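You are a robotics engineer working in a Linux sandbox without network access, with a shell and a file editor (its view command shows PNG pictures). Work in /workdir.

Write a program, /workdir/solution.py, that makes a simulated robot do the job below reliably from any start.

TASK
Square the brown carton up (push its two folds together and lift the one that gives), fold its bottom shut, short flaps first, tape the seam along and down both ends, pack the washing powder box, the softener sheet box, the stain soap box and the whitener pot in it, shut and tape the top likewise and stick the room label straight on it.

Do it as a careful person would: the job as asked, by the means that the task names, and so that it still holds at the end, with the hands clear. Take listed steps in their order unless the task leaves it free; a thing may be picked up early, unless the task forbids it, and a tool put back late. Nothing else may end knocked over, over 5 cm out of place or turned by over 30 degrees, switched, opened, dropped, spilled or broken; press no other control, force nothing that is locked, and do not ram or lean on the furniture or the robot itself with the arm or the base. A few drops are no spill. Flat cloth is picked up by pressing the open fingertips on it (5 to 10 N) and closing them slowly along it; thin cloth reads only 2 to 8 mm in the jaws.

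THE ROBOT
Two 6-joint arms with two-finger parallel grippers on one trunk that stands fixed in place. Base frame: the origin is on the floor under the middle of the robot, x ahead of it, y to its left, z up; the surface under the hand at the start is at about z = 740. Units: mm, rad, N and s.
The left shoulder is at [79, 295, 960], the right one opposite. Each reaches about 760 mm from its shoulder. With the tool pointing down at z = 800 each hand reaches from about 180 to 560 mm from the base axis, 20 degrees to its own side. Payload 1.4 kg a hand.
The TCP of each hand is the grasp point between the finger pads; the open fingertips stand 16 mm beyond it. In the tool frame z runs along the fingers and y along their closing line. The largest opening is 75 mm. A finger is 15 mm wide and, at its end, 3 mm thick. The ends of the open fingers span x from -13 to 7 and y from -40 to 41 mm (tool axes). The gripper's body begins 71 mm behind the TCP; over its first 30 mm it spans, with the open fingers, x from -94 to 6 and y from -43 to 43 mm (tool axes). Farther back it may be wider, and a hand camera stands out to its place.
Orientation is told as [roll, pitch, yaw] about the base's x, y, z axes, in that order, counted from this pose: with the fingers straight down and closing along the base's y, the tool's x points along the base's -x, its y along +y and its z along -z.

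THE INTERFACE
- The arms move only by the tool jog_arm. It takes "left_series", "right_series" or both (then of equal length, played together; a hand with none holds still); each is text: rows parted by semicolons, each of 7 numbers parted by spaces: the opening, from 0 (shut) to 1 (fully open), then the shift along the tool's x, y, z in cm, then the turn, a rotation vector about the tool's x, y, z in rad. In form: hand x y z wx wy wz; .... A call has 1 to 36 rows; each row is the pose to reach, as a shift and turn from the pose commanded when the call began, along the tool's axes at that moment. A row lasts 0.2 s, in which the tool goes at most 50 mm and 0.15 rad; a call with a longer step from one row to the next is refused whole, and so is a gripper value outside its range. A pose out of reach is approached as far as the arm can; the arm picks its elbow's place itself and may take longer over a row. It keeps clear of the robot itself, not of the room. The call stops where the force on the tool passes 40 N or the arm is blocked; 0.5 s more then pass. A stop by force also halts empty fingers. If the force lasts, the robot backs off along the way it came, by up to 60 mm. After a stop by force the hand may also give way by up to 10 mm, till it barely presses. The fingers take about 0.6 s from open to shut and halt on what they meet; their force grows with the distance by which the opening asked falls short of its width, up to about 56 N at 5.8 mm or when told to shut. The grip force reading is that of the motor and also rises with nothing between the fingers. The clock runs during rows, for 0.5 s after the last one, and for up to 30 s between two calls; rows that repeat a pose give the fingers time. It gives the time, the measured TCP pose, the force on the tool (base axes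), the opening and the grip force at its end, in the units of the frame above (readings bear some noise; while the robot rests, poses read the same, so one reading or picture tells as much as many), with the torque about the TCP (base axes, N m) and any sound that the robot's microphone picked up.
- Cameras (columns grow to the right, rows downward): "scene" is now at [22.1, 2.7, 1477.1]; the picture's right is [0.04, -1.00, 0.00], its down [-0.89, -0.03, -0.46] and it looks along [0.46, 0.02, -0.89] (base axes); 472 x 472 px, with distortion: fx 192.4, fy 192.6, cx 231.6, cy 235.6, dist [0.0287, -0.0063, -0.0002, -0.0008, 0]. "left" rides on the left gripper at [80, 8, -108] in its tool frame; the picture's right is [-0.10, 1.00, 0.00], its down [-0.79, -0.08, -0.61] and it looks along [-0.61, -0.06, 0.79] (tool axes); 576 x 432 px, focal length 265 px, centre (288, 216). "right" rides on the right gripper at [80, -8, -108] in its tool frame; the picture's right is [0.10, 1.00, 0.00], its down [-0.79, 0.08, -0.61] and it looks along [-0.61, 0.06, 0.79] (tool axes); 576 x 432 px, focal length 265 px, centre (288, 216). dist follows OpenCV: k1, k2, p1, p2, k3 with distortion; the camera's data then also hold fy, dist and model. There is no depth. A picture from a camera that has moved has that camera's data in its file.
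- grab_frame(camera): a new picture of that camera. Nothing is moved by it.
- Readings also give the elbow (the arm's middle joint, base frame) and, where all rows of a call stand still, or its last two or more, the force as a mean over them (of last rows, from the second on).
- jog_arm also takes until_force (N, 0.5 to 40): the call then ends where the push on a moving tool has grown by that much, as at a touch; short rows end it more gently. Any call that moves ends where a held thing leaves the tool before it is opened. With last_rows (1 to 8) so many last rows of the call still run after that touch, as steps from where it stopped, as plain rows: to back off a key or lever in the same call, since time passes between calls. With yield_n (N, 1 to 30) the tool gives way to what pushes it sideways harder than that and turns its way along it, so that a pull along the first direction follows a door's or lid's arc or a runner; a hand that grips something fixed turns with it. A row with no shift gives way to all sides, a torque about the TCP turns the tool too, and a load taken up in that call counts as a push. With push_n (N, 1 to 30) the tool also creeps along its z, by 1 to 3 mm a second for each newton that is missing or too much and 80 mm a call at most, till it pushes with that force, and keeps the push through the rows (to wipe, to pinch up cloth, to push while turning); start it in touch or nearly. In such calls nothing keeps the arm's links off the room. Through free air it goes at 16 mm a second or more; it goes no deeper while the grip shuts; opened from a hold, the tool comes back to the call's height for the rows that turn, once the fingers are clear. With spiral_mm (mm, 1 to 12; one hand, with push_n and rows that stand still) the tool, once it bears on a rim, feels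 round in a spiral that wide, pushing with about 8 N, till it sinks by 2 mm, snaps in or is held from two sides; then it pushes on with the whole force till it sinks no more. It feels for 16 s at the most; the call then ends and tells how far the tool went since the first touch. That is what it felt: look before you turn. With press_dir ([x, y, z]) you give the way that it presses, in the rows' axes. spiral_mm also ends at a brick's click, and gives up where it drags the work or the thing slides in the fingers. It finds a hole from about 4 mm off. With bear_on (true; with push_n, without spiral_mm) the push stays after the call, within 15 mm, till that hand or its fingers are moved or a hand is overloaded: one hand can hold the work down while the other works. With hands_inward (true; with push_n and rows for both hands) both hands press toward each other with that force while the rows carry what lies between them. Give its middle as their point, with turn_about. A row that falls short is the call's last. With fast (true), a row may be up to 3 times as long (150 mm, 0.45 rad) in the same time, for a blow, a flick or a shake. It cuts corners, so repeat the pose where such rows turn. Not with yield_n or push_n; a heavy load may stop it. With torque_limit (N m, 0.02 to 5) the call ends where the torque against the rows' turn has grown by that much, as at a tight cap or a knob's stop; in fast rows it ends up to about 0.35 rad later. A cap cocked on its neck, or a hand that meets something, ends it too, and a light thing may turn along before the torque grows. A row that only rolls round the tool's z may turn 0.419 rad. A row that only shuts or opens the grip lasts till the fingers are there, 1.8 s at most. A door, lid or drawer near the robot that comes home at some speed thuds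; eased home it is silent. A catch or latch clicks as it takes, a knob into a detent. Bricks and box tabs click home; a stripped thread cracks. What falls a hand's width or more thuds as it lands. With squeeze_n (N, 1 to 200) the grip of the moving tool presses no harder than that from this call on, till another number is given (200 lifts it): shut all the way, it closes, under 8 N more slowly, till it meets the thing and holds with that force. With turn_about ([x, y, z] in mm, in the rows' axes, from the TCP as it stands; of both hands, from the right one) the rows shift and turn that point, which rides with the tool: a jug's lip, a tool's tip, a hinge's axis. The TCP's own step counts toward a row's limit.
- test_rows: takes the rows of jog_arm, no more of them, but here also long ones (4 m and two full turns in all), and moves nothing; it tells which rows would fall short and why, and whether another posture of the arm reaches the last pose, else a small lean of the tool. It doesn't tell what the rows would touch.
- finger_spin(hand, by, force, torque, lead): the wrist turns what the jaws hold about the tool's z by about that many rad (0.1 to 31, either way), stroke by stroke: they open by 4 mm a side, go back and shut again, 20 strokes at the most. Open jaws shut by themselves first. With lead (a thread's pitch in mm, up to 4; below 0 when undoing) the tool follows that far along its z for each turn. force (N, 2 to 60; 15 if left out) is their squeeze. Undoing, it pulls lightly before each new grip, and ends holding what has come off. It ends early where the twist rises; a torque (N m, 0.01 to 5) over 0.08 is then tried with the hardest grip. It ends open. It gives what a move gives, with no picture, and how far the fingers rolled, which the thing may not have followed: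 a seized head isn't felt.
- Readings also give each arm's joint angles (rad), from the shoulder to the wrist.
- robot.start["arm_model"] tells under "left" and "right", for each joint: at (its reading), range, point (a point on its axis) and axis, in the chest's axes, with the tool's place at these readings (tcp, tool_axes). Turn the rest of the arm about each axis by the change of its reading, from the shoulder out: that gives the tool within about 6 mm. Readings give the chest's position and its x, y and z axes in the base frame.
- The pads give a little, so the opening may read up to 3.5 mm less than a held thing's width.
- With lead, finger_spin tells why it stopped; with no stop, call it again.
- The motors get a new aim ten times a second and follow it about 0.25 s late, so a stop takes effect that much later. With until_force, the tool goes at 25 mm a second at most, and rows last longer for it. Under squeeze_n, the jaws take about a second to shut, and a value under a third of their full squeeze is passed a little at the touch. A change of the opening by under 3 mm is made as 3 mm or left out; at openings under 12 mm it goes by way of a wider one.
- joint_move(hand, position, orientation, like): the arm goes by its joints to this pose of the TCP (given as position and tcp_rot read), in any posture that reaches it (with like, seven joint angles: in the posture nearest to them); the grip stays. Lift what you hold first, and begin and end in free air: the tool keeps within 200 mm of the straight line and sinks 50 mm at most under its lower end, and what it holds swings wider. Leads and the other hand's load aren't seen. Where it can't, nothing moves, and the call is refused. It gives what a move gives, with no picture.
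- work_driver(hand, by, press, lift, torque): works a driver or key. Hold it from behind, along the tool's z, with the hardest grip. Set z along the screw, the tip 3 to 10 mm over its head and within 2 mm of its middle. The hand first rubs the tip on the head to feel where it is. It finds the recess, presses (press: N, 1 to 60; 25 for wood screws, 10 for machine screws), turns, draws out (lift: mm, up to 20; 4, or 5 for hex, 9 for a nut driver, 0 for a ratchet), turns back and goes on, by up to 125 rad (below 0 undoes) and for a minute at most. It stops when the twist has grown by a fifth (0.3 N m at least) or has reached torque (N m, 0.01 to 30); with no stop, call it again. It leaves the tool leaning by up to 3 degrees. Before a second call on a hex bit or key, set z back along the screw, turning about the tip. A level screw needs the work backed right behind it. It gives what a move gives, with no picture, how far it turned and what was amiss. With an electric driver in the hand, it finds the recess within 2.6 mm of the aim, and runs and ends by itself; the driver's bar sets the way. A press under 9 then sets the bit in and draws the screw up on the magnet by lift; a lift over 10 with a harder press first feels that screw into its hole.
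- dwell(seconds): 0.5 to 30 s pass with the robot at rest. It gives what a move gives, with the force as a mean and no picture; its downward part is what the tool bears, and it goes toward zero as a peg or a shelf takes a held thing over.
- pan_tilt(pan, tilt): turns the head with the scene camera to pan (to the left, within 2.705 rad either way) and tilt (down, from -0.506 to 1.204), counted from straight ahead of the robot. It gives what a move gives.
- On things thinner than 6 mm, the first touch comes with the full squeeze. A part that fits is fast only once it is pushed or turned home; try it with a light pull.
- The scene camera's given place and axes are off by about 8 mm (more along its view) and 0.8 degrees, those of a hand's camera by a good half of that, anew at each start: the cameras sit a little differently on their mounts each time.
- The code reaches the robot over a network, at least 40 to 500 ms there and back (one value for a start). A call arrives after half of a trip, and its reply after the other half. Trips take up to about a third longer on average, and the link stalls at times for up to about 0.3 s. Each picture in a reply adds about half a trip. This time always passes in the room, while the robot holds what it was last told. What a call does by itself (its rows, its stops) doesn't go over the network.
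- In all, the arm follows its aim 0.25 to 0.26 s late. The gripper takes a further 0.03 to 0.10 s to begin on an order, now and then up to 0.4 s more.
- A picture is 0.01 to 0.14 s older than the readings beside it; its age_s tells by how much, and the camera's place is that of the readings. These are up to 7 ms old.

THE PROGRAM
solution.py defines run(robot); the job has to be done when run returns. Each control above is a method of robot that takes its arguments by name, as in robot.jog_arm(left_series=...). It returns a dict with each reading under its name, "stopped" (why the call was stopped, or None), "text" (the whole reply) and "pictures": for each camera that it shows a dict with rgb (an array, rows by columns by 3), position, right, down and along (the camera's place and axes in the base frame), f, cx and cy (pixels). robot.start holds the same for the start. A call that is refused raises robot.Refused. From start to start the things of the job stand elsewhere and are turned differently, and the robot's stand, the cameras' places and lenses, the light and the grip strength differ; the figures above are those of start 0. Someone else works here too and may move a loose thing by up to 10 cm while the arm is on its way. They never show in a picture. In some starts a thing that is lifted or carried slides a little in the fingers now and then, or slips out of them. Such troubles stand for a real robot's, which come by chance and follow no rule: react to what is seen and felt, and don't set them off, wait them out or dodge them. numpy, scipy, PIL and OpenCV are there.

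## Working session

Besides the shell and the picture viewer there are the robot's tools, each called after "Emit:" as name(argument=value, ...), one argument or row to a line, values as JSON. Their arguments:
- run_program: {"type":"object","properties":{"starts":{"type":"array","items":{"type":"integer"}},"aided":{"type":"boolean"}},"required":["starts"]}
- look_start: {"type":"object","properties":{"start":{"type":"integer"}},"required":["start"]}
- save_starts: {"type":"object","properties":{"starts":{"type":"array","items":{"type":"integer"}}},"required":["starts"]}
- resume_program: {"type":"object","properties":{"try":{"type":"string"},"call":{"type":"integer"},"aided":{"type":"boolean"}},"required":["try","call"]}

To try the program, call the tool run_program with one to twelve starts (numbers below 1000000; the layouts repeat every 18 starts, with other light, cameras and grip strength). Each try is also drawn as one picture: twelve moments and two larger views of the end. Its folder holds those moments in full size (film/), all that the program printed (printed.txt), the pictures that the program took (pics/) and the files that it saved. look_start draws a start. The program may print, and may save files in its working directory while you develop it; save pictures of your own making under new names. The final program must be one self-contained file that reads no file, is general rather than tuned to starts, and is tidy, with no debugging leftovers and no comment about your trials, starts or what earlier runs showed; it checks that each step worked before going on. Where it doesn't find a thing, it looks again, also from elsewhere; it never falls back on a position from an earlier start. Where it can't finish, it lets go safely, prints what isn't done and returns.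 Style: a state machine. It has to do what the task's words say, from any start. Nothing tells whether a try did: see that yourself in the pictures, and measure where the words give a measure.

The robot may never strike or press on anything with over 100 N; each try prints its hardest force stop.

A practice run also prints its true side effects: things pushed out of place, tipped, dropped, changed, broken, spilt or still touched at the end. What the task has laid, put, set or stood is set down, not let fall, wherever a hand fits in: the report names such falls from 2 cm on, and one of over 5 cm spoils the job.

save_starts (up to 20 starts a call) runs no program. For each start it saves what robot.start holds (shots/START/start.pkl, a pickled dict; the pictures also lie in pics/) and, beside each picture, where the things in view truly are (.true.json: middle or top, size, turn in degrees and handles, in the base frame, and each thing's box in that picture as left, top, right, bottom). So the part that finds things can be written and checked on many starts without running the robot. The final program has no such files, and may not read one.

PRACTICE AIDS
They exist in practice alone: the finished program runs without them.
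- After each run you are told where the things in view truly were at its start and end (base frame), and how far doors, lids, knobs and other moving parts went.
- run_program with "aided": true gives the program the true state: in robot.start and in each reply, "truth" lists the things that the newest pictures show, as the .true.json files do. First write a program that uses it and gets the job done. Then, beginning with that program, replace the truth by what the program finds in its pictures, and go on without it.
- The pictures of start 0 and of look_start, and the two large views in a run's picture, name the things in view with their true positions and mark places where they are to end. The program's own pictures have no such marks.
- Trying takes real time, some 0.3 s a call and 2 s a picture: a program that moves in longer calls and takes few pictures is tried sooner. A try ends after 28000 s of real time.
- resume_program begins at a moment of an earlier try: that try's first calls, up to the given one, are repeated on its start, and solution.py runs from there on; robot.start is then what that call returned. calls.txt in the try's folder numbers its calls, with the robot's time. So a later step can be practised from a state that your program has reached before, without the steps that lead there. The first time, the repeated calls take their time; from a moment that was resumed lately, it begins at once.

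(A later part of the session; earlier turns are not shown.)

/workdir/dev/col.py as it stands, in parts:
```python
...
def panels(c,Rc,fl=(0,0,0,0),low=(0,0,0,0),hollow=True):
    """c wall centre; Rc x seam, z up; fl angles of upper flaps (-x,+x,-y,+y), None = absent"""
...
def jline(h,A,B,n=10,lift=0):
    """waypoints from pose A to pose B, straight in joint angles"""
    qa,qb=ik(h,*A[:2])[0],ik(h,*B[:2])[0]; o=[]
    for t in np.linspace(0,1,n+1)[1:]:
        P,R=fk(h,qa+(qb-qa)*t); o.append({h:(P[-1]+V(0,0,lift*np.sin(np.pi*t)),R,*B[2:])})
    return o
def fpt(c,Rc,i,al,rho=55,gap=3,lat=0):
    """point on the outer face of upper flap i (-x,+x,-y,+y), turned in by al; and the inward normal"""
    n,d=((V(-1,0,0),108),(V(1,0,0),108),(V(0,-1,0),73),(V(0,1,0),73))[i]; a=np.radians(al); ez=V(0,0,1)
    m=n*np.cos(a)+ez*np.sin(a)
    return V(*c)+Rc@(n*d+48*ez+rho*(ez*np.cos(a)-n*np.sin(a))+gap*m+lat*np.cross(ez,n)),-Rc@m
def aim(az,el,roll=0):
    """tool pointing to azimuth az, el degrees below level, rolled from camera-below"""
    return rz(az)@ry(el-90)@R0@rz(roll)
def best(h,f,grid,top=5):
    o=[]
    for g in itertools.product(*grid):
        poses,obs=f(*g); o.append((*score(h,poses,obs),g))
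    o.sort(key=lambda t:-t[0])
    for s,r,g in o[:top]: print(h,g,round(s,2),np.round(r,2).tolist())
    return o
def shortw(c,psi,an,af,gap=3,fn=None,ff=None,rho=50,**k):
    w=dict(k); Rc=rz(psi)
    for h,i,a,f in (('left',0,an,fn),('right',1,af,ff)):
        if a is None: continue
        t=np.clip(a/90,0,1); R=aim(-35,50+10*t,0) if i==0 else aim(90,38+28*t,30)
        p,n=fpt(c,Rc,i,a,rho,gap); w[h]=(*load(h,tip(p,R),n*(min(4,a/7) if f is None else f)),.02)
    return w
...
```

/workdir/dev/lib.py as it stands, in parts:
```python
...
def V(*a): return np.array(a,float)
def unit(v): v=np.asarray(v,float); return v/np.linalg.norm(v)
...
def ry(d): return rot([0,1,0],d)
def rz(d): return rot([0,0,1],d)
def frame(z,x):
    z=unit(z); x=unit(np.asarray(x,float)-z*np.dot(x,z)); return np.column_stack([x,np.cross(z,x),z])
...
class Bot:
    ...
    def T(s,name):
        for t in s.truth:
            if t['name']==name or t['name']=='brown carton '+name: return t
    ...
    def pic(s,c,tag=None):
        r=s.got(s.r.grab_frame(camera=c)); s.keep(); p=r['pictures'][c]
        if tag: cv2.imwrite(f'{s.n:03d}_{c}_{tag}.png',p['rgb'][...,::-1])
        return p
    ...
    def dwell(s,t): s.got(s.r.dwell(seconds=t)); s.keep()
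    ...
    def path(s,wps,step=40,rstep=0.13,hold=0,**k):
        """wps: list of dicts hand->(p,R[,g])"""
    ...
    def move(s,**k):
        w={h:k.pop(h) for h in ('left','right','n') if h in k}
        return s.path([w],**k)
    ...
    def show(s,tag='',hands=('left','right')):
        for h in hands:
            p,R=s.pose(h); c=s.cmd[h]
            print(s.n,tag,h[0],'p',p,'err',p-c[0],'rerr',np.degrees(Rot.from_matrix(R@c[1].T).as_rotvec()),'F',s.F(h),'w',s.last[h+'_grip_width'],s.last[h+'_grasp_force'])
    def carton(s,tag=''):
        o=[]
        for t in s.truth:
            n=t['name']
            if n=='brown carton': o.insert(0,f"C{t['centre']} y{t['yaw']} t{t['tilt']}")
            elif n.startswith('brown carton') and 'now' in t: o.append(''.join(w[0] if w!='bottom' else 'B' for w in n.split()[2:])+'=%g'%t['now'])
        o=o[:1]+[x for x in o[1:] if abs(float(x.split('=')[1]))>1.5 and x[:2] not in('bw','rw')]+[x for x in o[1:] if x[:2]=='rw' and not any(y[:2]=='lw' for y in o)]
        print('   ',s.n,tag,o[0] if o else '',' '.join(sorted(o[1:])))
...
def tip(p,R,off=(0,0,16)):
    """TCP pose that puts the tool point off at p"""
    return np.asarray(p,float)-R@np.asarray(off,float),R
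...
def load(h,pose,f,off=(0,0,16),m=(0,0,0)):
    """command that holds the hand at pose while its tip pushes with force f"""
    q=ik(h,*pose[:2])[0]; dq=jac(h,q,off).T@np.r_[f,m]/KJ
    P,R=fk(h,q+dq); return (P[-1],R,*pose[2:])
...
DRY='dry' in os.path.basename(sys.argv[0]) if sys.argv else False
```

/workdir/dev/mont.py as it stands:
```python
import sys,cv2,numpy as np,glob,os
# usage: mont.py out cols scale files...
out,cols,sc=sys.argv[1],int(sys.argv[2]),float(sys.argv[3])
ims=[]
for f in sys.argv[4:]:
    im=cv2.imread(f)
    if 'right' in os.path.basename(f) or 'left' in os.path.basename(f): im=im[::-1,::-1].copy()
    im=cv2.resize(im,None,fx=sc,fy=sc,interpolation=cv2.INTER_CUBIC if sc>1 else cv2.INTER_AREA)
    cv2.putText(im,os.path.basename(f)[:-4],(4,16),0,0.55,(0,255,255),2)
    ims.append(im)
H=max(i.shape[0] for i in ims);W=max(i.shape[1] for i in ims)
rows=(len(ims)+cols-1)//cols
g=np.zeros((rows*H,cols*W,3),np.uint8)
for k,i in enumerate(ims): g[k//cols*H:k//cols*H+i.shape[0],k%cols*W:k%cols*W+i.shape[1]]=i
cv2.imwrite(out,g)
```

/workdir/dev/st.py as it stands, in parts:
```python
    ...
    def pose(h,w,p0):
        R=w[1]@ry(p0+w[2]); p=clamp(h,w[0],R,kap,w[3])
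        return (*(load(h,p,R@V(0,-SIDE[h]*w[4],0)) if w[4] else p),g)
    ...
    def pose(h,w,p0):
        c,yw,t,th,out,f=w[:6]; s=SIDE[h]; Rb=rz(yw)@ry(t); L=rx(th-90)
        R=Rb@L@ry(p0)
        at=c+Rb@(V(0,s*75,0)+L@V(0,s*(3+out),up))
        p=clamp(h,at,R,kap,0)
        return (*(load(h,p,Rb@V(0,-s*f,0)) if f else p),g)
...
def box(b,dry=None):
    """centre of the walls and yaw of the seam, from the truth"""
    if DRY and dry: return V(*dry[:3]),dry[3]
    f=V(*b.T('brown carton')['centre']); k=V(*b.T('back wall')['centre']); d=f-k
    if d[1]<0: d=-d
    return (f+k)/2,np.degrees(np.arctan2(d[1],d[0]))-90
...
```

View /workdir/start0/pics/000_scene.png

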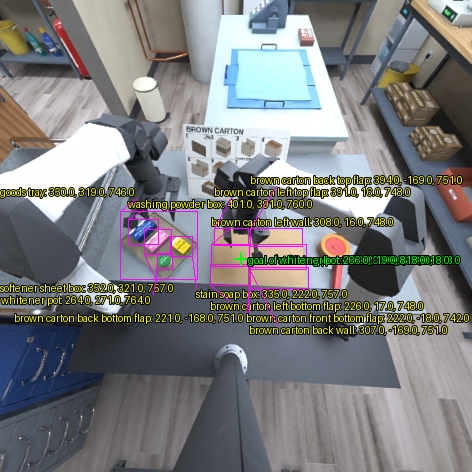

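View /workdir/runs/043_start0/film.png

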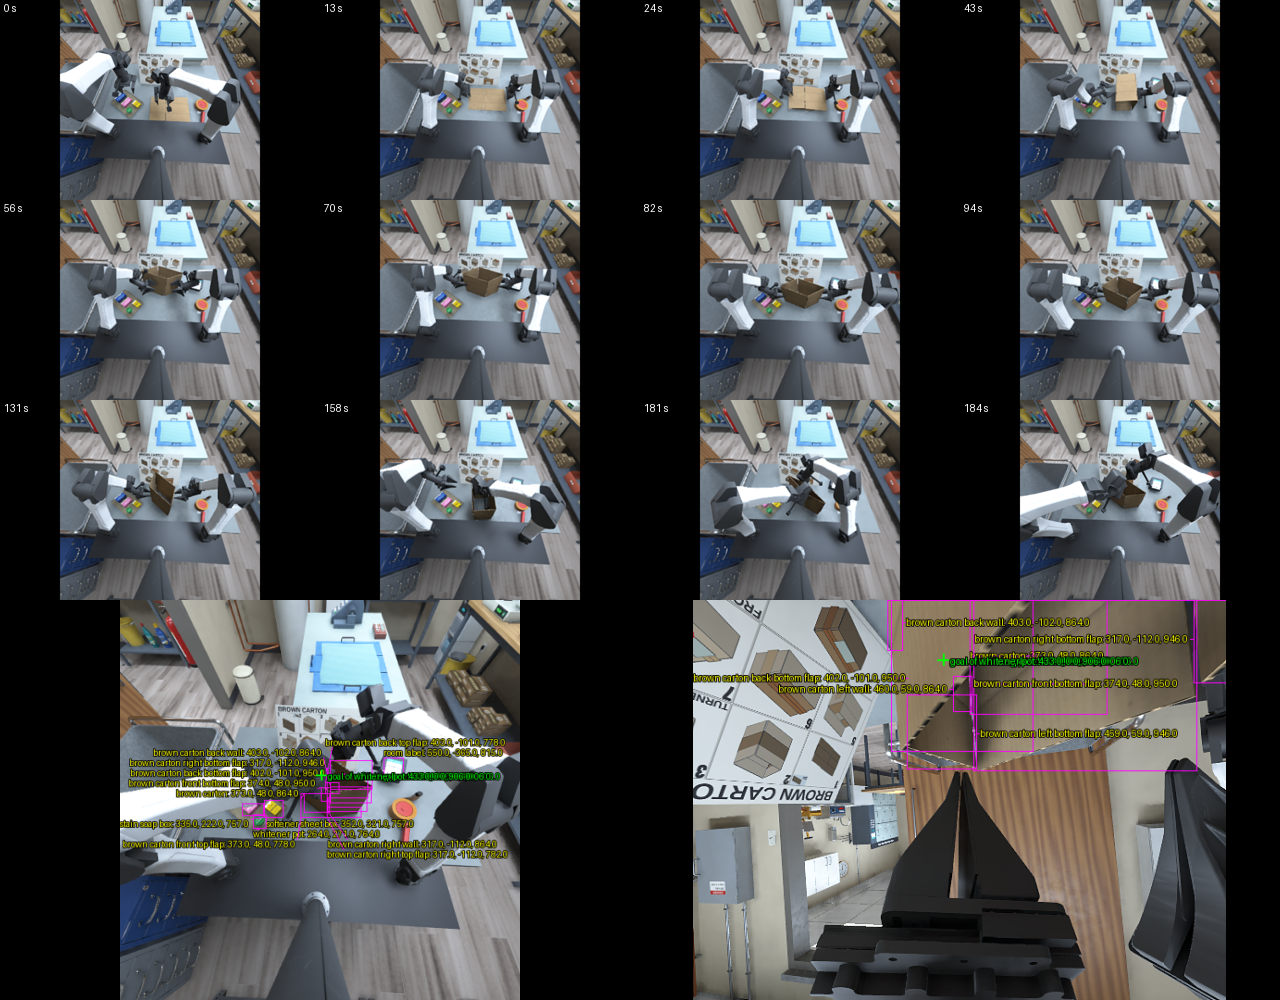

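```bash
cd /workdir && python - <<'E'
import json,glob
for f in sorted(glob.glob('shots/0/pics/*true.json'))[:3]:
    d=json.load(open(f))
    if 'scene' in f:
        for t in d['things']: print({k:v for k,v in t.items() if k not in('box',)})
E
ls tmp | head -80
```

```text
{'name': 'brown carton', 'centre': [308.0, -19.0, 742.0], 'size': [220.0, 96.0, 4.0], 'yaw': -90.0, 'tilt': 0, 'foot_top_z': [740.0, 743.0]}
{'name': 'washing powder box', 'centre': [401.0, 391.0, 760.0], 'size': [100.0, 52.0, 32.0], 'yaw': 145.0, 'tilt': 0, 'foot_top_z': [744.0, 776.0]}
{'name': 'brown carton inside', 'top': [266.0, -19.0, 818.0], 'size': [208.0, 138.0], 'yaw': -90.0}
{'name': 'softener sheet box', 'centre': [352.0, 321.0, 757.0], 'size': [95.0, 50.0, 26.0], 'yaw': 145.0, 'tilt': 0, 'foot_top_z': [744.0, 770.0]}
{'name': 'stain soap box', 'centre': [335.0, 222.0, 757.0], 'size': [46.0, 72.0, 26.0], 'yaw': 145.0, 'tilt': 0, 'foot_top_z': [744.0, 770.0]}
{'name': 'whitener pot', 'centre': [264.0, 271.0, 764.0], 'size': [51.0, 51.0, 40.0], 'yaw': 145.0, 'tilt': 0, 'foot_top_z': [744.0, 784.0]}
{'name': 'room label', 'centre': [550.0, -365.0, 815.0], 'size': [76.0, 114.0, 0.0], 'yaw': -108.0, 'tilt': 0, 'foot_top_z': [814.0, 816.0]}
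{'name': 'brown carton left bottom flap', 'centre': [226.0, 17.0, 748.0], 'handles': [[196.0, -7.0, 749.0]], 'moves': 'turns', 'axis': [-0.01, -1.0, 0.03], 'pivot': [264.0, 16.0, 748.0], 'now': 0.0, 'shut_open': [90.0, 0.0]}
{'name': 'brown carton left wall', 'centre': [308.0, 16.0, 748.0], 'moves': 'turns', 'axis': [-1.0, 0.01, 0.0], 'pivot': [308.0, -59.0, 749.0], 'now': 2.0, 'shut_open': [90.0, 0.0]}
{'name': 'brown carton front bottom flap', 'centre': [222.0, -18.0, 742.0], 'handles': [[192.0, 17.0, 742.0]], 'moves': 'turns', 'axis': [0.01, 1.0, 0.0], 'pivot': [260.0, -19.0, 742.0], 'now': 0.0, 'shut_open': [90.0, 0.0]}
{'name': 'brown carton left top flap', 'centre': [391.0, 16.0, 748.0], 'handles': [[421.0, 16.0, 748.0]], 'moves': 'turns', 'axis': [0.01, 1.0, -0.03], 'pivot': [353.0, 16.0, 748.0], 'now': 0.0, 'shut_open': [90.0, 0.0]}
{'name': 'brown carton front top flap', 'centre': [395.0, -19.0, 742.0], 'handles': [[424.0, -20.0, 742.0]], 'moves': 'turns', 'axis': [-0.01, -1.0, 0.0], 'pivot': [356.0, -19.0, 742.0], 'now': 0.0, 'shut_open': [90.0, 0.0]}
{'name': 'brown carton back bottom flap', 'centre': [221.0, -168.0, 751.0], 'handles': [[191.0, -204.0, 751.0]], 'moves': 'turns', 'axis': [-0.01, -1.0, 0.0], 'pivot': [259.0, -169.0, 751.0], 'now': 0.0, 'shut_open': [90.0, 0.0]}
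{'name': 'brown carton back wall', 'centre': [307.0, -169.0, 751.0], 'moves': 'turns', 'axis': [-1.0, 0.01, 0.0], 'pivot': [307.0, -279.0, 749.0], 'now': 178.0, 'shut_open': [90.0, 0.0]}
{'name': 'goods tray', 'centre': [350.0, 319.0, 746.0], 'size': [190.0, 270.0, 12.0], 'yaw': 145.0, 'tilt': 0, 'foot_top_z': [740.0, 752.0]}
{'name': 'brown carton back top flap', 'centre': [394.0, -169.0, 751.0], 'handles': [[423.0, -169.0, 751.0]], 'moves': 'turns', 'axis': [0.01, 1.0, 0.0], 'pivot': [355.0, -169.0, 751.0], 'now': 0.0, 'shut_open': [90.0, 0.0]}
a.png
b.png
c.png
f2.py
flip.py
kin.py
m.png
pe.py
r.py
s.py
scenes0.png
scenes1.png
top.py
```

```bash
cd /workdir
cat runs/039_start0/solution.py; cat runs/039_start0/printed.txt | cut -c1-200; cat runs/041_start0/solution.py; cat runs/041_start0/printed.txt | cut -c1-200
cat > tmp/s1.py <<'E'
import sys; sys.path.insert(0,'/workdir/dev')
from col import *
def fpinch(c,Rc,a,cam,lat,be=0,rho=52):
    u=V(np.sin(np.radians(be)),0,np.cos(np.radians(be))); k=np.radians(a); ey=V(0,1,0)
    z=-u*np.cos(k)+ey*np.sin(k); x=cam*(ey*np.cos(k)+u*np.sin(k))
    return (*tip(c+Rc@(V(108,lat,48)+rho*u),Rc@frame(z,x),(0,0,10)),0.04)
for h in ('right','left'):
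    s=-SIDE[h]
    def f(a,cam,lat,be,y0,y1):
        P=[];O=[]
        for t in (0,.33,.66,1):
            c=V(415-25*t,-20,850+13*t+55*np.sin(np.pi*t)); Rc=rz(y0+(y1-y0)*t)@ry(-90+90*t)
            P.append(fpinch(c,Rc,a*s,cam,lat*s,be)); O.append(panels(c,Rc,(0,None,0,0)))
        return P,O
    best(h,f,[(30,45,60,70),(1,-1),(0,30),(0,20),(-20,0,20),(-15,0)],8)
E
time python tmp/s1.py
```

```text
import sys; sys.path.insert(0,'/workdir/dev')
from col import *
def run(robot):
    b=Bot(robot,res=(22,21)); Z=V(0,0,1)
    RL=b.cmd['left'][1]; off=V(0,20,14); yB=42; x=406
    def A(th): t=np.radians(th); return V(x,yB+220*np.cos(t),742+220*np.sin(t))
    pr,RR=b.cmd['right']
    b.path([dict(left=tip(A(t),RL,off),n=1) for t in range(112,95,-3)],hold=1); b.carton()
    prop=tip(V(x,yB+2,921),RL,(0,38,16))
    b.path([dict(left=(*prop,1),right=(pr+V(0,0,-8),RR),n=5)],hold=1); b.carton(); b.show()
    b.path([dict(left=load('left',prop,(0,0,-3),(0,-38,16)),n=2)],hold=1); b.carton()
    b.path([dict(right=(pr+(0,-50,20),RR),n=4),dict(right=(pr+(0,-80,150),RR))],hold=1); b.carton(); b.pic('scene')
    c=V(x,yB-75,852); Rc=ry(-90); R=aim(15,50,-45)
    if not DRY: t=b.T('left bottom flap'); print(t)
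    def F(al,f=0,gap=3):
        p,n=fpt(c,Rc,1,al,55,gap); P=tip(p,R)
        return dict(right=load('right',P,f*n),n=1)
    b.path([dict(right=tip(V(300,-170,1020),R)),F(0,0,50)|dict(n=3),F(0,0,10)|dict(n=3)],hold=1); b.show(hands=['right'])
    for a0,a1 in ((0,30),(30,60),(60,80)):
        b.path([F(a,min(3,a/8)) for a in range(a0+5,a1+1,5)],hold=2); b.carton()
    b.show(); b.pic('right')
    b.path([F(a,0,8) for a in (70,60,50,40)]+[F(20,0,40)|dict(n=3),dict(right=tip(V(300,-200,1020),R))],hold=1); b.carton()
    p=b.cmd['left'][0]; b.path([dict(left=(p+V(0,50,40),RL),n=6),dict(left=(p+V(0,130,40),RL))],hold=1); b.carton(); b.dwell(3); b.carton(); b.pic('scene')
    22  C[406.0, 24.0, 852.0] y89.0 t99 lw=107.7
    23  C[406.0, 29.0, 853.0] y89.0 t96 lw=102.6
23  l p [410.8   1.4 994.3] err [ 19.6 -20.7  41.7] rerr [-6.1 -7.1 -0.4] F [ 4.2 -4.9  8.6] w 74.6 0.1
23  r p [ 407.6 -122.3  754.4] err [-1.6 -4.6 -1.5] rerr [-2.4  0.8 -0.8] F [-3.6 -0.7  4. ] w 2.3 0.0
    24  C[406.0, 29.0, 853.0] y89.0 t96 lw=102.6
    25  C[406.0, 29.0, 853.0] y89.0 t96 lw=96.4
{'name': 'brown carton left bottom flap', 'centre': [322.0, -58.0, 964.0], 'handles': [[292.0, -82.0, 964.0]], 'moves': 'turns', 'axis': [-0.02, -1.0, 0.0], 'pivot': [360.0, -59.0, 964.0], 'now': 0.0,
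27  r p [292.  -36.6 988.7] err [-1.1 -0.9  6.4] rerr [-0.   0.4  0.9] F [0.7 0.6 2.6] w 2.3 0.1
    28  C[406.0, 29.0, 853.0] y89.0 t96 lBf=20.2 lw=96.3
    29  C[409.0, 29.0, 854.0] y101.0 t95 bBf=-1.7 lBf=42.7 lw=95.2
    30  C[412.0, 29.0, 855.0] y121.0 t94 bBf=-1.9 lBf=56.6 lw=94
30  l p [419.2   6.8 994. ] err [ 34.5 -23.7  57.3] rerr [ -8.  -11.5  -0.4] F [ 3.1 -1.5 11.2] w 74.6 0.0
30  r p [333.9 -41.7 925.1] err [-11.1  -6.1   1.1] rerr [-1.4  1.6  0.2] F [-6.3 -2.7  4.4] w 2.3 0.1
    32  C[409.0, 28.0, 854.0] y99.0 t94 lBf=27.2 lw=94.4
    33  C[404.0, 60.0, 850.0] y-82.0 t77 fBf=-4.3 lBf=27.3 lw=76.5
    34  C[404.0, 60.0, 850.0] y-82.0 t77 fBf=-4.3 lBf=27.3 lw=76.5
import sys; sys.path.insert(0,'/workdir/dev')
from col import *
def run(robot):
    b=Bot(robot,res=(39,26)); Z=V(0,0,1); yB=42; x=406
    c=V(x,yB-90,853); Rc=ry(-90); R=aim(30,45,-45); b.obs=panels(c,Rc)
    pl,RL=b.pose('left'); b.path([dict(left=load('left',(pl,RL),(0,0,-15),(0,38,16)),n=3)],hold=1); b.carton(); b.show(hands=['left'])
    def F(al,f=0,gap=3):
        p,n=fpt(c,Rc,1,al,54,gap,35); P=tip(p,aim(30,45-min(al,100)*.22,-45))
        return dict(right=load('right',P,f*n),n=1)
    b.path([dict(right=tip(V(300,-190,1020),R)),F(0,0,50)|dict(n=3),F(0,0,10)|dict(n=3)],hold=1); b.show(hands=['right'])
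    for a0,a1 in ((0,60),(60,90),(90,115)):
        b.path([F(a,min(5,a/7)) for a in range(a0+5,a1+1,5)],hold=2); b.carton(); print(box(b))
    b.show(); b.pic('right')
    b.path([F(a,0,8) for a in (100,85,70,55,40)]+[F(20,0,40)|dict(n=3),dict(right=tip(V(290,-220,1020),R))],hold=1); b.carton()
    p,RL=b.pose('left'); b.path([dict(left=(p+V(0,0,8),RL),n=4),dict(left=(p+V(0,25,40),RL),n=4),dict(left=(p+V(0,160,40),RL))],hold=1); b.carton()
    c,psi=box(b,(410,-35,852,0)); print(c,psi); b.obs=panels(c,rz(psi)@Rc,(0,50,0,0))
    p0=-55; W=cw(c+60*Z,psi,p0,100,g=.8)
    b.path(jline('left',b.cmd['left'],W['left']))
    b.path(jline('right',b.cmd['right'],W['right']),hold=1); b.carton()
    b.path([cw(c,psi,p0,40,g=.8),cw(c,psi,p0,15,g=.8)]); b.carton()
    b.path([cw(c,psi,p0,0,g=.8,n=3)],hold=2); b.show(); b.carton()
    b.path([cw(c,psi,p0,0,6,g=.8,n=4)],hold=2); b.show(); b.carton(); b.pic('scene'); b.obs=()
    hi=V(390,-20,920)
    b.path([cw(hi,0,p0,0,6,g=.8,n=6)],hold=1); b.carton()
    for a in (0,45):
        b.path([cw(hi,0,p0+t,0,6,g=.8) for t in range(a+5,a+46,5)],hold=1); b.carton()
    b.path([cw((410,-20,858),0,p0+90,0,6,g=.8,n=8)],hold=2); b.show(); b.carton(); b.obs=panels(V(410,-20,863),np.eye(3),(0,50,0,0))
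    b.path([cw((410,-20,860),0,p0+90,0,0,g=.8,n=3),cw((410,-20,865),0,p0+90,40,0,g=.8,n=3)])
    b.path([cw((400,-20,900),0,0,100,0,g=.8)],hold=1); b.carton(); b.pic('scene')
    27  C[406.0, 29.0, 853.0] y89.0 t96 lw=96.4
27  l p [409.3   1.8 991.4] err [ 43.9 -35.7  79.7] rerr [-11.9 -15.4  -1.4] F [-0.1 -1.2 15. ] w 74.2 0.1
28  r p [295.1 -19.3 988. ] err [ 0.9 -0.6  5.7] rerr [0.2 0.2 1. ] F [ 1.2 -0.6  3.3] w 2.3 0.0
    29  C[407.0, 29.0, 853.0] y92.0 t96 bBf=-3.5 lBf=45.7 lw=96.5
(array([405.5, -48. , 853. ]), np.float64(-1.116010391407272))
    30  C[415.0, 29.0, 856.0] y141.0 t94 bBf=-2.1 lBf=62.5 lw=93.6
(array([424. , -47.5, 856. ]), np.float64(6.709836807756943))
    31  C[418.0, 30.0, 857.0] y154.0 t93 bBf=-1.8 fBf=-2.1 lBf=70.9 lw=93
(array([427., -46., 857.]), np.float64(6.753574035530988))
31  l p [427.    8.2 992. ] err [ 61.6 -29.3  80.3] rerr [-10.5 -19.1   0.6] F [ 0.1  1.4 12.7] w 74.6 0.1
31  r p [359.  -20.  920.1] err [-22.3   0.5 -23.7] rerr [-2.8  4.7  2.6] F [-11.5  -2.3   3. ] w 2.0 0.1
    33  C[410.0, 27.0, 854.0] y107.0 t94 bBf=-5.4 lBf=70.2 lw=94.2
    34  C[406.0, 50.0, 852.0] y-83.0 t82 fBf=-3.4 lBf=39.1 lw=82.1
[415.  -26.5 852.5] 6.709836807756943
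    36  C[406.0, 50.0, 852.0] y-83.0 t82 fBf=-3.4 lBf=39.1 lw=82.1
    37  C[406.0, 50.0, 852.0] y-83.0 t82 fBf=-3.4 lBf=39.1 lw=82.1
38  l p [397.3  69.2 858.1] err [-0.5  5.2  1. ] rerr [0.3 0.2 0.3] F [-2.4  4.4  5.7] w 60.1 0.4
38  r p [ 421.9 -123.3  864.7] err [ 2.7 -4.8  7.6] rerr [ 0.4 -1.   0.4] F [ 1.8 -3.6  4.5] w 60.1 0.0
    38  C[411.0, 49.0, 852.0] y-85.0 t82 fBf=-3.1 lBf=39.1 lw=82.4
39  l p [399.8  67.4 860.1] err [ 8.6 13.9 -3.1] rerr [1.  1.1 3.3] F [-2.6  7.5  3.7] w 60.1 0.6
39  r p [ 420.  -119.8  865.3] err [ 10.8 -12.2   5.9] rerr [-0.5 -1.4 -2. ] F [-0.6 -7.3  3.6] w 59.7 0.0
    39  C[414.0, 50.0, 854.0] y-85.0 t85 lBf=39 lw=85.2
    41  C[406.0, 53.0, 913.0] y-95.0 t82 fBf=-4.8 lBf=39.1 lw=80.4
    42  C[368.0, 42.0, 850.0] y-92.0 t77 fBf=-7.7 lBf=39.2 lw=77.1
    43  C[335.0, 34.0, 851.0] y-81.0 t77 fBf=-8.2 lBf=39 lw=76.5
44  l p [401.5  70.8 855.4] err [-10.3   9.7 -14.4] rerr [ 5.2  1.2 -1. ] F [-8.   4.8  0.4] w 60.1 0.0
44  r p [ 415.4 -109.4  878.2] err [ 2.9 -8.1  9.3] rerr [-0.3  0.8 -1.4] F [-5.4 -3.8  4. ] w 60.1 0.1
    44  C[330.0, 40.0, 849.0] y-80.0 t74 fBf=-10.2 lBf=38.9 lw=74
    46  C[331.0, 39.0, 851.0] y-81.0 t79 fBf=-6 lBf=38.1 lw=78.7
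right (60, -1, 30, 20, -20, -15) 0.41 [0.49, 33.11, 95.01]
right (60, -1, 30, 20, 0, -15) 0.27 [0.27, 33.11, 93.43]
right (60, -1, 30, 20, 20, -15) 0.26 [0.26, 33.11, 98.09]
right (70, -1, 30, 20, 0, -15) 0.22 [0.25, 17.74, 93.44]
right (70, -1, 30, 20, 0, 0) 0.22 [0.25, 17.74, 93.44]
right (70, -1, 30, 20, -20, -15) 0.22 [0.4, 17.74, 90.11]
right (70, -1, 30, 20, 20, 0) 0.22 [0.31, 17.74, 102.66]
right (70, -1, 30, 20, 20, -15) 0.22 [0.31, 17.74, 102.66]
left (70, 1, 30, 20, 0, 0) 0.22 [0.36, 17.74, 93.44]
left (70, 1, 30, 20, -20, 0) 0.22 [0.38, 17.74, 102.66]
left (70, 1, 30, 20, 20, 0) 0.22 [0.38, 17.74, 90.31]
left (45, 1, 30, 0, 20, 0) 0.16 [0.16, 33.23, 32.0]
left (45, 1, 0, 0, 20, 0) 0.15 [0.15, 28.5, 32.0]
left (60, 1, 30, 0, 20, 0) 0.12 [0.12, 26.01, 32.0]
left (70, 1, 30, 0, 20, -15) 0.08 [0.08, 9.33, 32.0]
left (70, 1, 30, 0, 20, 0) 0.08 [0.08, 9.33, 32.0]
real	0m3.034s
user	0m2.830s
sys	0m0.108s
```

```bash
cd /workdir && cat >> dev/col.py <<'E'
def fpinch(c,Rc,a=60,cam=-1,lat=30,be=0,rho=50,g=0,back=0):
    """diagonal pinch on the far (+x) short flap; be = tool tilt out of the flap's plane"""
    u=V(np.sin(np.radians(be)),0,np.cos(np.radians(be))); k=np.radians(a); ey=V(0,1,0)
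    z=-u*np.cos(k)+ey*np.sin(k); x=cam*(ey*np.cos(k)+u*np.sin(k))
    return (*tip(c+Rc@(V(108,lat,48+rho)+back*u),Rc@frame(z,x),(0,0,10)),g)
E
cat > solution.py <<'E'
import sys; sys.path.insert(0,'/workdir/dev')
from col import *
def run(robot):
    b=Bot(robot,res=(39,26)); Z=V(0,0,1)
    c=V(407,-56,853); Rc=ry(-90); b.obs=panels(c,Rc,(0,None,0,0))
    P=lambda back,g,be=22: fpinch(c,Rc,55,-1,20,be,48,g,back)
    A=P(75,.8)
    b.path(jline('right',b.cmd['right'],(A[0]+V(0,-60,20),A[1],.8)))
    b.path([dict(right=A),dict(right=P(0,.8),step=15)],hold=1); b.carton(); b.show(); b.pic('right')
    b.path([dict(right=P(0,0),n=6)],hold=2); b.carton(); b.show(); b.pic('right')
    p,RL=b.pose('left'); b.path([dict(left=(p+V(0,0,8),RL),n=4),dict(left=(p+V(0,25,40),RL),n=4),dict(left=(p+V(0,200,40),RL))],hold=1); b.carton()
    c1=V(385,-20,861); b.obs=()
    def S(t):
        return dict(right=fpinch(c+(c1-c)*t+Z*(45*np.sin(np.pi*t)**.6+(t>0)*(t<1)*20),ry(-90+90*t),55,-1,20,22*max(0,1-3*t),48))
    b.path([S(t) for t in np.arange(1,7)/12],hold=1); b.carton(); b.pic('scene')
    b.path([S(t) for t in np.arange(7,12)/12]+[dict(right=(S(1)['right'][0]+25*Z,S(1)['right'][1]))],hold=1); b.carton()
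    b.path([S(1)|dict(n=5)],hold=2); b.carton(); b.show(); b.pic('scene')
    c,psi=box(b,(385,-20,863,0)); print(c,psi)
    b.obs=panels(c,rz(psi))
    W=shortw(c+rz(psi)@V(0,130,30),psi,0,None,28); b.path(jline('left',b.cmd['left'],W['left']))
    b.path([shortw(c,psi,0,None,25)],hold=1); b.carton(); b.obs=()
    for a0,a1 in ((-5,45),(45,90),(90,130)):
        b.path([shortw(c,psi,a,None) for a in range(a0+5,a1+1,5)],hold=2); b.carton(); print(box(b))
    b.show(); b.pic('scene')
    b.path([shortw(c,psi,a,None,10,0,0) for a in (120,105,90,75)]+[dict(left=tip(c+V(-70,20,150),aim(-35,45,0)))],hold=1); b.carton(); print(box(b))
E
python dev/dry.py
```

```text
  line [8] r ik 0.13 obs -1@6/25 room 87
  line [11] l ik 0.65 obs -1@4/14 room 134
[385. -20. 863.] 0
  line [21] l ik 0.84 obs 9@3/5 room 99
(array([404.5, -48. , 853. ]), np.float64(-1.116010391407272))
(array([404.5, -48. , 853. ]), np.float64(-1.116010391407272))
(array([404.5, -48. , 853. ]), np.float64(-1.116010391407272))
(array([404.5, -48. , 853. ]), np.float64(-1.116010391407272))
dry ok, 36 s
```

```bash
cd /workdir && python - <<'E'
s=open('solution.py').read()
s=s.replace("b.path(jline('right',b.cmd['right'],(A[0]+V(0,-60,20),A[1],.8)))","b.move(right=(b.cmd['right'][0]+V(0,-60,60),None)); b.path(jline('right',b.cmd['right'],(A[0]+V(0,-150,20),A[1],.8)))")
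open('solution.py','w').write(s)
E
python dev/dry.py
```

```text
  line [8] r ik 0.07 obs 70@19/20 room 62
  line [9] r ik 0.04 obs 27@8/10 room 54
  line [11] l ik 0.65 obs -1@4/14 room 134
[385. -20. 863.] 0
  line [21] l ik 0.84 obs 9@3/5 room 99
(array([404.5, -48. , 853. ]), np.float64(-1.116010391407272))
(array([404.5, -48. , 853. ]), np.float64(-1.116010391407272))
(array([404.5, -48. , 853. ]), np.float64(-1.116010391407272))
(array([404.5, -48. , 853. ]), np.float64(-1.116010391407272))
dry ok, 37 s
```

Emit:
resume_program(
  try="039_start0",
  call=26,
  aided=true,
)

```text
start 0: the program ran to its end; ended at 83 s after 19 calls; force stops 0; side effects: kit carton left bottom is still touched; picture: runs/044_start0/film.png
truly, at the start (base frame, mm): brown carton middle [308.0, -19.0, 742.0], turned -90.0 degrees; washing powder box middle [401.0, 391.0, 760.0], turned 145.0 degrees; brown carton inside top [266.0, -19.0, 818.0], turned -90.0 degrees; softener sheet box middle [352.0, 321.0, 757.0], turned 145.0 degrees; stain soap box middle [335.0, 222.0, 757.0], turned 145.0 degrees; whitener pot middle [264.0, 271.0, 764.0], turned 145.0 degrees; room label middle [550.0, -365.0, 815.0], turned -108.0 degrees; brown carton left bottom flap middle [226.0, 17.0, 748.0], turned to 0.0 degrees (shut 90.0, open 0.0); brown carton left wall middle [308.0, 16.0, 748.0], turned to 2.0 degrees (shut 90.0, open 0.0); brown carton front bottom flap middle [222.0, -18.0, 742.0], turned to 0.0 degrees (shut 90.0, open 0.0); brown carton left top flap middle [391.0, 16.0, 748.0], turned to 0.0 degrees (shut 90.0, open 0.0); brown carton front top flap middle [395.0, -19.0, 742.0], turned to 0.0 degrees (shut 90.0, open 0.0); brown carton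 back bottom flap middle [221.0, -168.0, 751.0], turned to 0.0 degrees (shut 90.0, open 0.0); brown carton back wall middle [307.0, -169.0, 751.0], turned to 178.0 degrees (shut 90.0, open 0.0); goods tray middle [350.0, 319.0, 746.0], turned 145.0 degrees; brown carton back top flap middle [394.0, -169.0, 751.0], turned to 0.0 degrees (shut 90.0, open 0.0)
truly, at the end (base frame, mm): brown carton middle [415.0, 4.0, 865.0], turned -145.0 degrees; washing powder box middle [401.0, 391.0, 760.0], turned 145.0 degrees; brown carton inside top [458.0, -59.0, 908.0], turned -145.0 degrees; softener sheet box middle [352.0, 321.0, 757.0], turned 145.0 degrees; stain soap box middle [335.0, 222.0, 757.0], turned 145.0 degrees; whitener pot middle [264.0, 271.0, 764.0], turned 145.0 degrees; room label middle [550.0, -365.0, 815.0], turned -108.0 degrees; brown carton left bottom flap middle [505.0, -9.0, 949.0], turned to 8.4 degrees (shut 90.0, open 0.0); brown carton front bottom flap middle [412.0, 6.0, 951.0], turned to -2.3 degrees (shut 90.0, open 0.0); brown carton left wall middle [512.0, -10.0, 867.0], turned to 58.0 degrees (shut 90.0, open 0.0); brown carton right bottom flap middle [327.0, -135.0, 947.0], turned to 1.2 degrees (shut 90.0, open 0.0); brown carton back bottom flap middle [424.0, -149.0, 953.0], turned to -1.1 degrees (shut 90.0, open 0.0); brown carton right wall middle [328.0, -136.0, 865.0], turned to 58.0 degrees (shut 90.0, open 0.0); brown carton left top flap middle [514.0, -11.0, 784.0], turned to -0.1 degrees (shut 90.0, open 0.0); brown carton back wall middle [425.0, -149.0, 867.0], turned to 122.0 degrees (shut 90.0, open 0.0); brown carton front top flap middle [417.0, 2.0, 778.0], turned to 1.5 degrees (shut 90.0, open 0.0)
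truly, parts that move: brown carton left bottom flap turns from 90 (shut) to 0 (open) degrees: 0 at the start, -12.5 to 9.4 on the way, 8.4 at the end; brown carton left wall turns from 90 (shut) to 0 (open) degrees: 2 at the start, 2 to 96.4 on the way, 58 at the end; brown carton front bottom flap turns from 90 (shut) to 0 (open) degrees: 0 at the start, -5.5 to 0 on the way, -2.3 at the end; brown carton left top flap turns from 90 (shut) to 0 (open) degrees: 0 at the start, -0.1 to 0 on the way, -0.1 at the end; brown carton front top flap turns from 90 (shut) to 0 (open) degrees: 0 at the start, -5 to 1.5 on the way, 1.5 at the end; brown carton back bottom flap turns from 90 (shut) to 0 (open) degrees: 0 at the start, -8 to 0 on the way, -1.1 at the end; brown carton back wall turns from 90 (shut) to 0 (open) degrees: 178 at the start, 83.6 to 178 on the way, 122 at the end; brown carton back top flap turns from 90 (shut) to 0 (open) degrees: 0 at the start, 0 to 1.2 on the way, 0.8 at the end
    29  C[406.0, 29.0, 853.0] y89.0 t96 lw=96.3
29  l p [410.9   2.  993.3] err [ 26.2 -28.5  56.6] rerr [-8.9 -9.6 -1.3] F [ 2.  -3.1 10.3] w 74.2 0.1
29  r p [299.6 -49.9 950.1] err [ -6.1  -5.7 -13. ] rerr [-1.3  2.  -0.5] F [-4.8 -2.2 -0.2] w 60.1 0.1
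    31  C[408.0, 31.0, 854.0] y97.0 t96 lBf=-12.5 lw=96.2
31  l p [413.4   4.3 993.8] err [ 28.7 -26.2  57.1] rerr [ -8.7 -10.1  -1. ] F [ 2.8 -3.3 10.7] w 74.6 0.1
31  r p [304.3 -45.5 967.6] err [-1.4 -1.3  4.5] rerr [ 0.9 -1.2 -0.3] F [-3.5 -1.6  0.4] w 2.6 56.1
    33  C[407.0, 31.0, 854.0] y99.0 t95 lBf=-12.4 lw=95.7
    34  C[415.0, 6.0, 914.0] y-154.0 t75 lw=75.6
    36  C[448.0, 24.0, 890.0] y-148.0 t83 lBf=1.7 lw=64.5
    37  C[435.0, 12.0, 877.0] y-145.0 t86 lBf=6.2 lw=59.4
37  l p [ 413.6  207.1 1027.8] err [ 0.2  2.8 -6. ] rerr [0.5 0.7 0.9] F [-2.5 -1.5 -3.1] w 74.9 0.0
37  r p [506.8   1.  996.6] err [13.8  9.2 33.9] rerr [ 2.5 -7.6  1.3] F [3.2 1.6 5.6] w 2.6 56.0
[442.  -64.5 877. ] 5.228191885272338
    40  C[434.0, 11.0, 877.0] y-145.0 t86 lBf=6.3 lw=59.5
    41  C[438.0, 0.0, 872.0] y-138.0 t87 bBf=-5 fBf=-3.2 ftf=-3.2 lBf=8.2 lw=51.6 rBf=10.9
(array([444.5, -76.5, 871.5]), np.float64(4.856603933943177))
    42  C[445.0, -8.0, 870.0] y-132.0 t87 bBf=-8 fBf=-4.5 ftf=-5 lBf=8.8 lw=45.6 rBf=13.4
(array([451.5, -84. , 870. ]), np.float64(4.888400948124755))
    43  C[450.0, -15.0, 868.0] y-128.0 t87 fBf=-5.5 lBf=9.4 lw=41.4
(array([456. , -91. , 868.5]), np.float64(4.513988458001265))
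43  l p [349.6 -97.3 927.6] err [  3.3 -38.3  36.9] rerr [-8.8 -4.1 -2.7] F [-2.9 -3.2  6.4] w 0.7 0.0
43  r p [507.   -0.3 978.4] err [14.   7.9 15.7] rerr [ 1.4 -5.4  0.5] F [2.9 2.9 1.7] w 2.6 55.9
    45  C[415.0, 4.0, 865.0] y-145.0 t89 fBf=-2.4 lBf=8.5 lw=58
(array([420.5, -72.5, 866. ]), np.float64(4.112228844718459))
```

```bash
cd /workdir && ls runs/044_start0/pics && python dev/mont.py tmp/m.png 3 1 runs/044_start0/pics/*.png
```

```text
036_scene.json
036_scene.png
041_right.json
041_right.png
044_right.json
044_right.png
048_scene.json
048_scene.png
052_scene.json
052_scene.png
060_scene.json
060_scene.png
```

View /workdir/tmp/m.png

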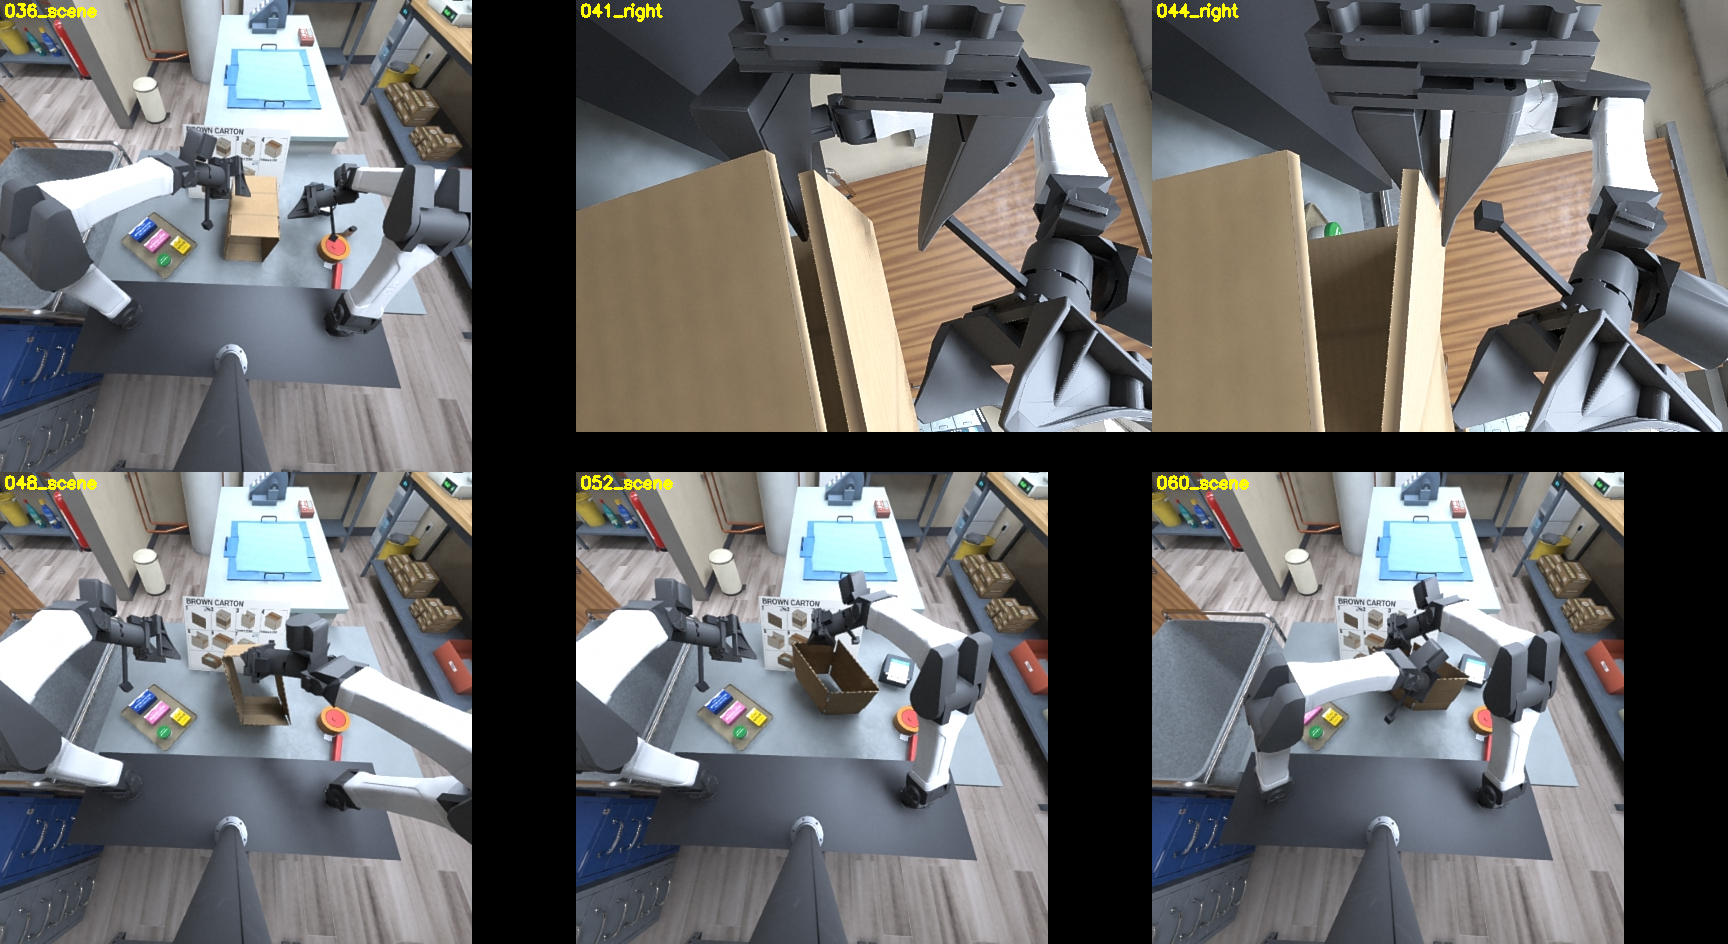

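```bash
cd /workdir
cat >> dev/col.py <<'E'
def hook(c,psi,al,f=0,up=0,over=25,az=15,**k):
    """right finger laid over the edge of the far short flap, turned in by al"""
    Rc=rz(psi); t=np.clip((al-30)/70,0,1); R=aim(az+psi,30+35*t,0)
    e,n=fpt(c,Rc,1,al,75,0); p,_=fpt(c,Rc,1,al,52,3)
    A=tip(e,R,(7,0,16-over)); B=tip(p,R,(4,0,16)); m=np.clip((al-30)/30,0,1)
    d=unit(V(0,0,-1)+m*n)
    return dict(k,right=(*load('right',(A[0]*(1-m)+B[0]*m+V(0,0,up),R),f*d),.02))
E
cat > solution.py <<'E'
import sys; sys.path.insert(0,'/workdir/dev')
from col import *
def run(robot):
    b=Bot(robot,res=(44,33)); Z=V(0,0,1)
    c=V(407,-56,853); Rc=ry(-90)
    p0,R=b.cmd['right']
    def O(th,dz=-14):
        t=np.radians(th); return dict(right=(p0+V(0,220*np.cos(t)+23,220*np.sin(t)-219+dz),R))
    b.path([O(96)|dict(n=2)]+[O(t) for t in range(100,121,4)],hold=1); b.carton()
    b.path([O(t) for t in range(124,141,4)],hold=2); b.carton(); b.show(hands=['right']); b.pic('scene')
    b.dwell(5); b.carton()
    b.path([O(t,-6) for t in range(136,89,-4)],hold=1); b.carton()
    c=V(407,-33,853); c1=V(375,-20,861)
    def S(t):
        return dict(right=fpinch(c+(c1-c)*t+Z*(45*np.sin(np.pi*t)**.6+(t>0)*(t<1)*20),ry(-90+90*t),55,-1,20,22*max(0,1-3*t),48))
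    b.path([S(t) for t in np.arange(1,7)/12],hold=1); b.carton()
    b.path([S(t) for t in np.arange(7,12)/12]+[dict(right=(S(1)['right'][0]+35*Z,S(1)['right'][1]))],hold=1); b.carton(); b.show(hands=['right']); b.pic('right')
    b.path([S(1)|dict(n=5)],hold=2); b.carton(); b.show(hands=['right']); b.pic('scene')
    p,R=b.pose('right'); b.path([dict(right=(p,R,.6),n=4),dict(right=(p+V(0,-30,90),R),n=4)],hold=1); b.carton()
    c,psi=box(b,(375,-20,863,0)); print(c,psi)
    if not DRY:
        t=b.T('left wall'); ax=V(*b.T('left bottom flap')['axis']); psi=(np.degrees(np.arctan2(ax[1],ax[0]))+180)%180-90; c=V(*t['centre'])-rz(psi)@V(110,0,0); print(c,psi)
    b.obs=panels(c,rz(psi))
    b.path([hook(c,psi,0,0,60),hook(c,psi,0,0,15)],hold=1); b.show(hands=['right']); b.obs=()
    b.path([hook(c,psi,0,4,n=4)],hold=1); b.carton(); b.show(hands=['right']); b.pic('right')
    for a0,a1 in ((0,25),(25,50),(50,90),(90,130)):
        b.path([hook(c,psi,a,7) for a in range(a0+5,a1+1,5)],hold=2); b.carton()
    b.show(hands=['right']); b.pic('scene')
    b.path([hook(c,psi,a,0,15) for a in (120,105,90,75)],hold=1); b.carton(); print(box(b))
E
python dev/dry.py
```

```text
!! reach right row 7 [ 305.7 -131.2  920.7] [0.44, -0.24, 3.18, -1.11, 1.03, -1.38] -0.13reach
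```

```bash
cd /workdir && cat >> dev/col.py <<'E'
def endpose(b,name='left',dry=(375,-20,863,0)):
    """carton centre and yaw as the far short wall implies them"""
    if DRY: return V(*dry[:3]),dry[3]
    t=b.T(name+' wall'); ax=V(*b.T(name+' bottom flap')['axis']); psi=(np.degrees(np.arctan2(ax[1],ax[0]))+180)%180-90
    c=V(*t['centre'])-rz(psi)@V(110,0,0); c[2]=863; return c,psi
E
cat > solution.py <<'E'
import sys; sys.path.insert(0,'/workdir/dev')
from col import *
def run(robot):
    b=Bot(robot,res=(44,37)); Z=V(0,0,1)
    p,R=b.cmd['right']; b.path([dict(right=(p+V(-30,20,0),R),n=4)],hold=2); b.carton(); b.show(hands=['right'])
    p,R=b.pose('right'); b.path([dict(right=(p,R,.6),n=4),dict(right=(p+V(0,-30,90),R),n=4)],hold=1); b.carton()
    c,psi=endpose(b); print(c,psi)
    b.obs=panels(c,rz(psi))
    b.path([hook(c,psi,0,0,60),hook(c,psi,0,0,15)],hold=1); b.show(hands=['right']); b.obs=()
    b.path([hook(c,psi,0,4,n=4)],hold=1); b.carton(); b.show(hands=['right']); b.pic('right')
    for a0,a1 in ((0,25),(25,50),(50,90),(90,130)):
        b.path([hook(c,psi,a,7) for a in range(a0+5,a1+1,5)],hold=2); b.carton(); print(endpose(b)); b.show(hands=['right'])
    b.pic('scene')
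    b.path([hook(c,psi,a,0,15) for a in (120,105,90,75)],hold=1); b.carton(); print(box(b))
E
python dev/dry.py
```

```text
[375. -20. 863.] 0
  line [9] r ik 0.66 obs 9@12/14 room 199
(array([375., -20., 863.]), 0)
(array([375., -20., 863.]), 0)
(array([375., -20., 863.]), 0)
(array([375., -20., 863.]), 0)
(array([442. , -64.5, 877. ]), np.float64(5.228191885272338))
dry ok, 20 s
```

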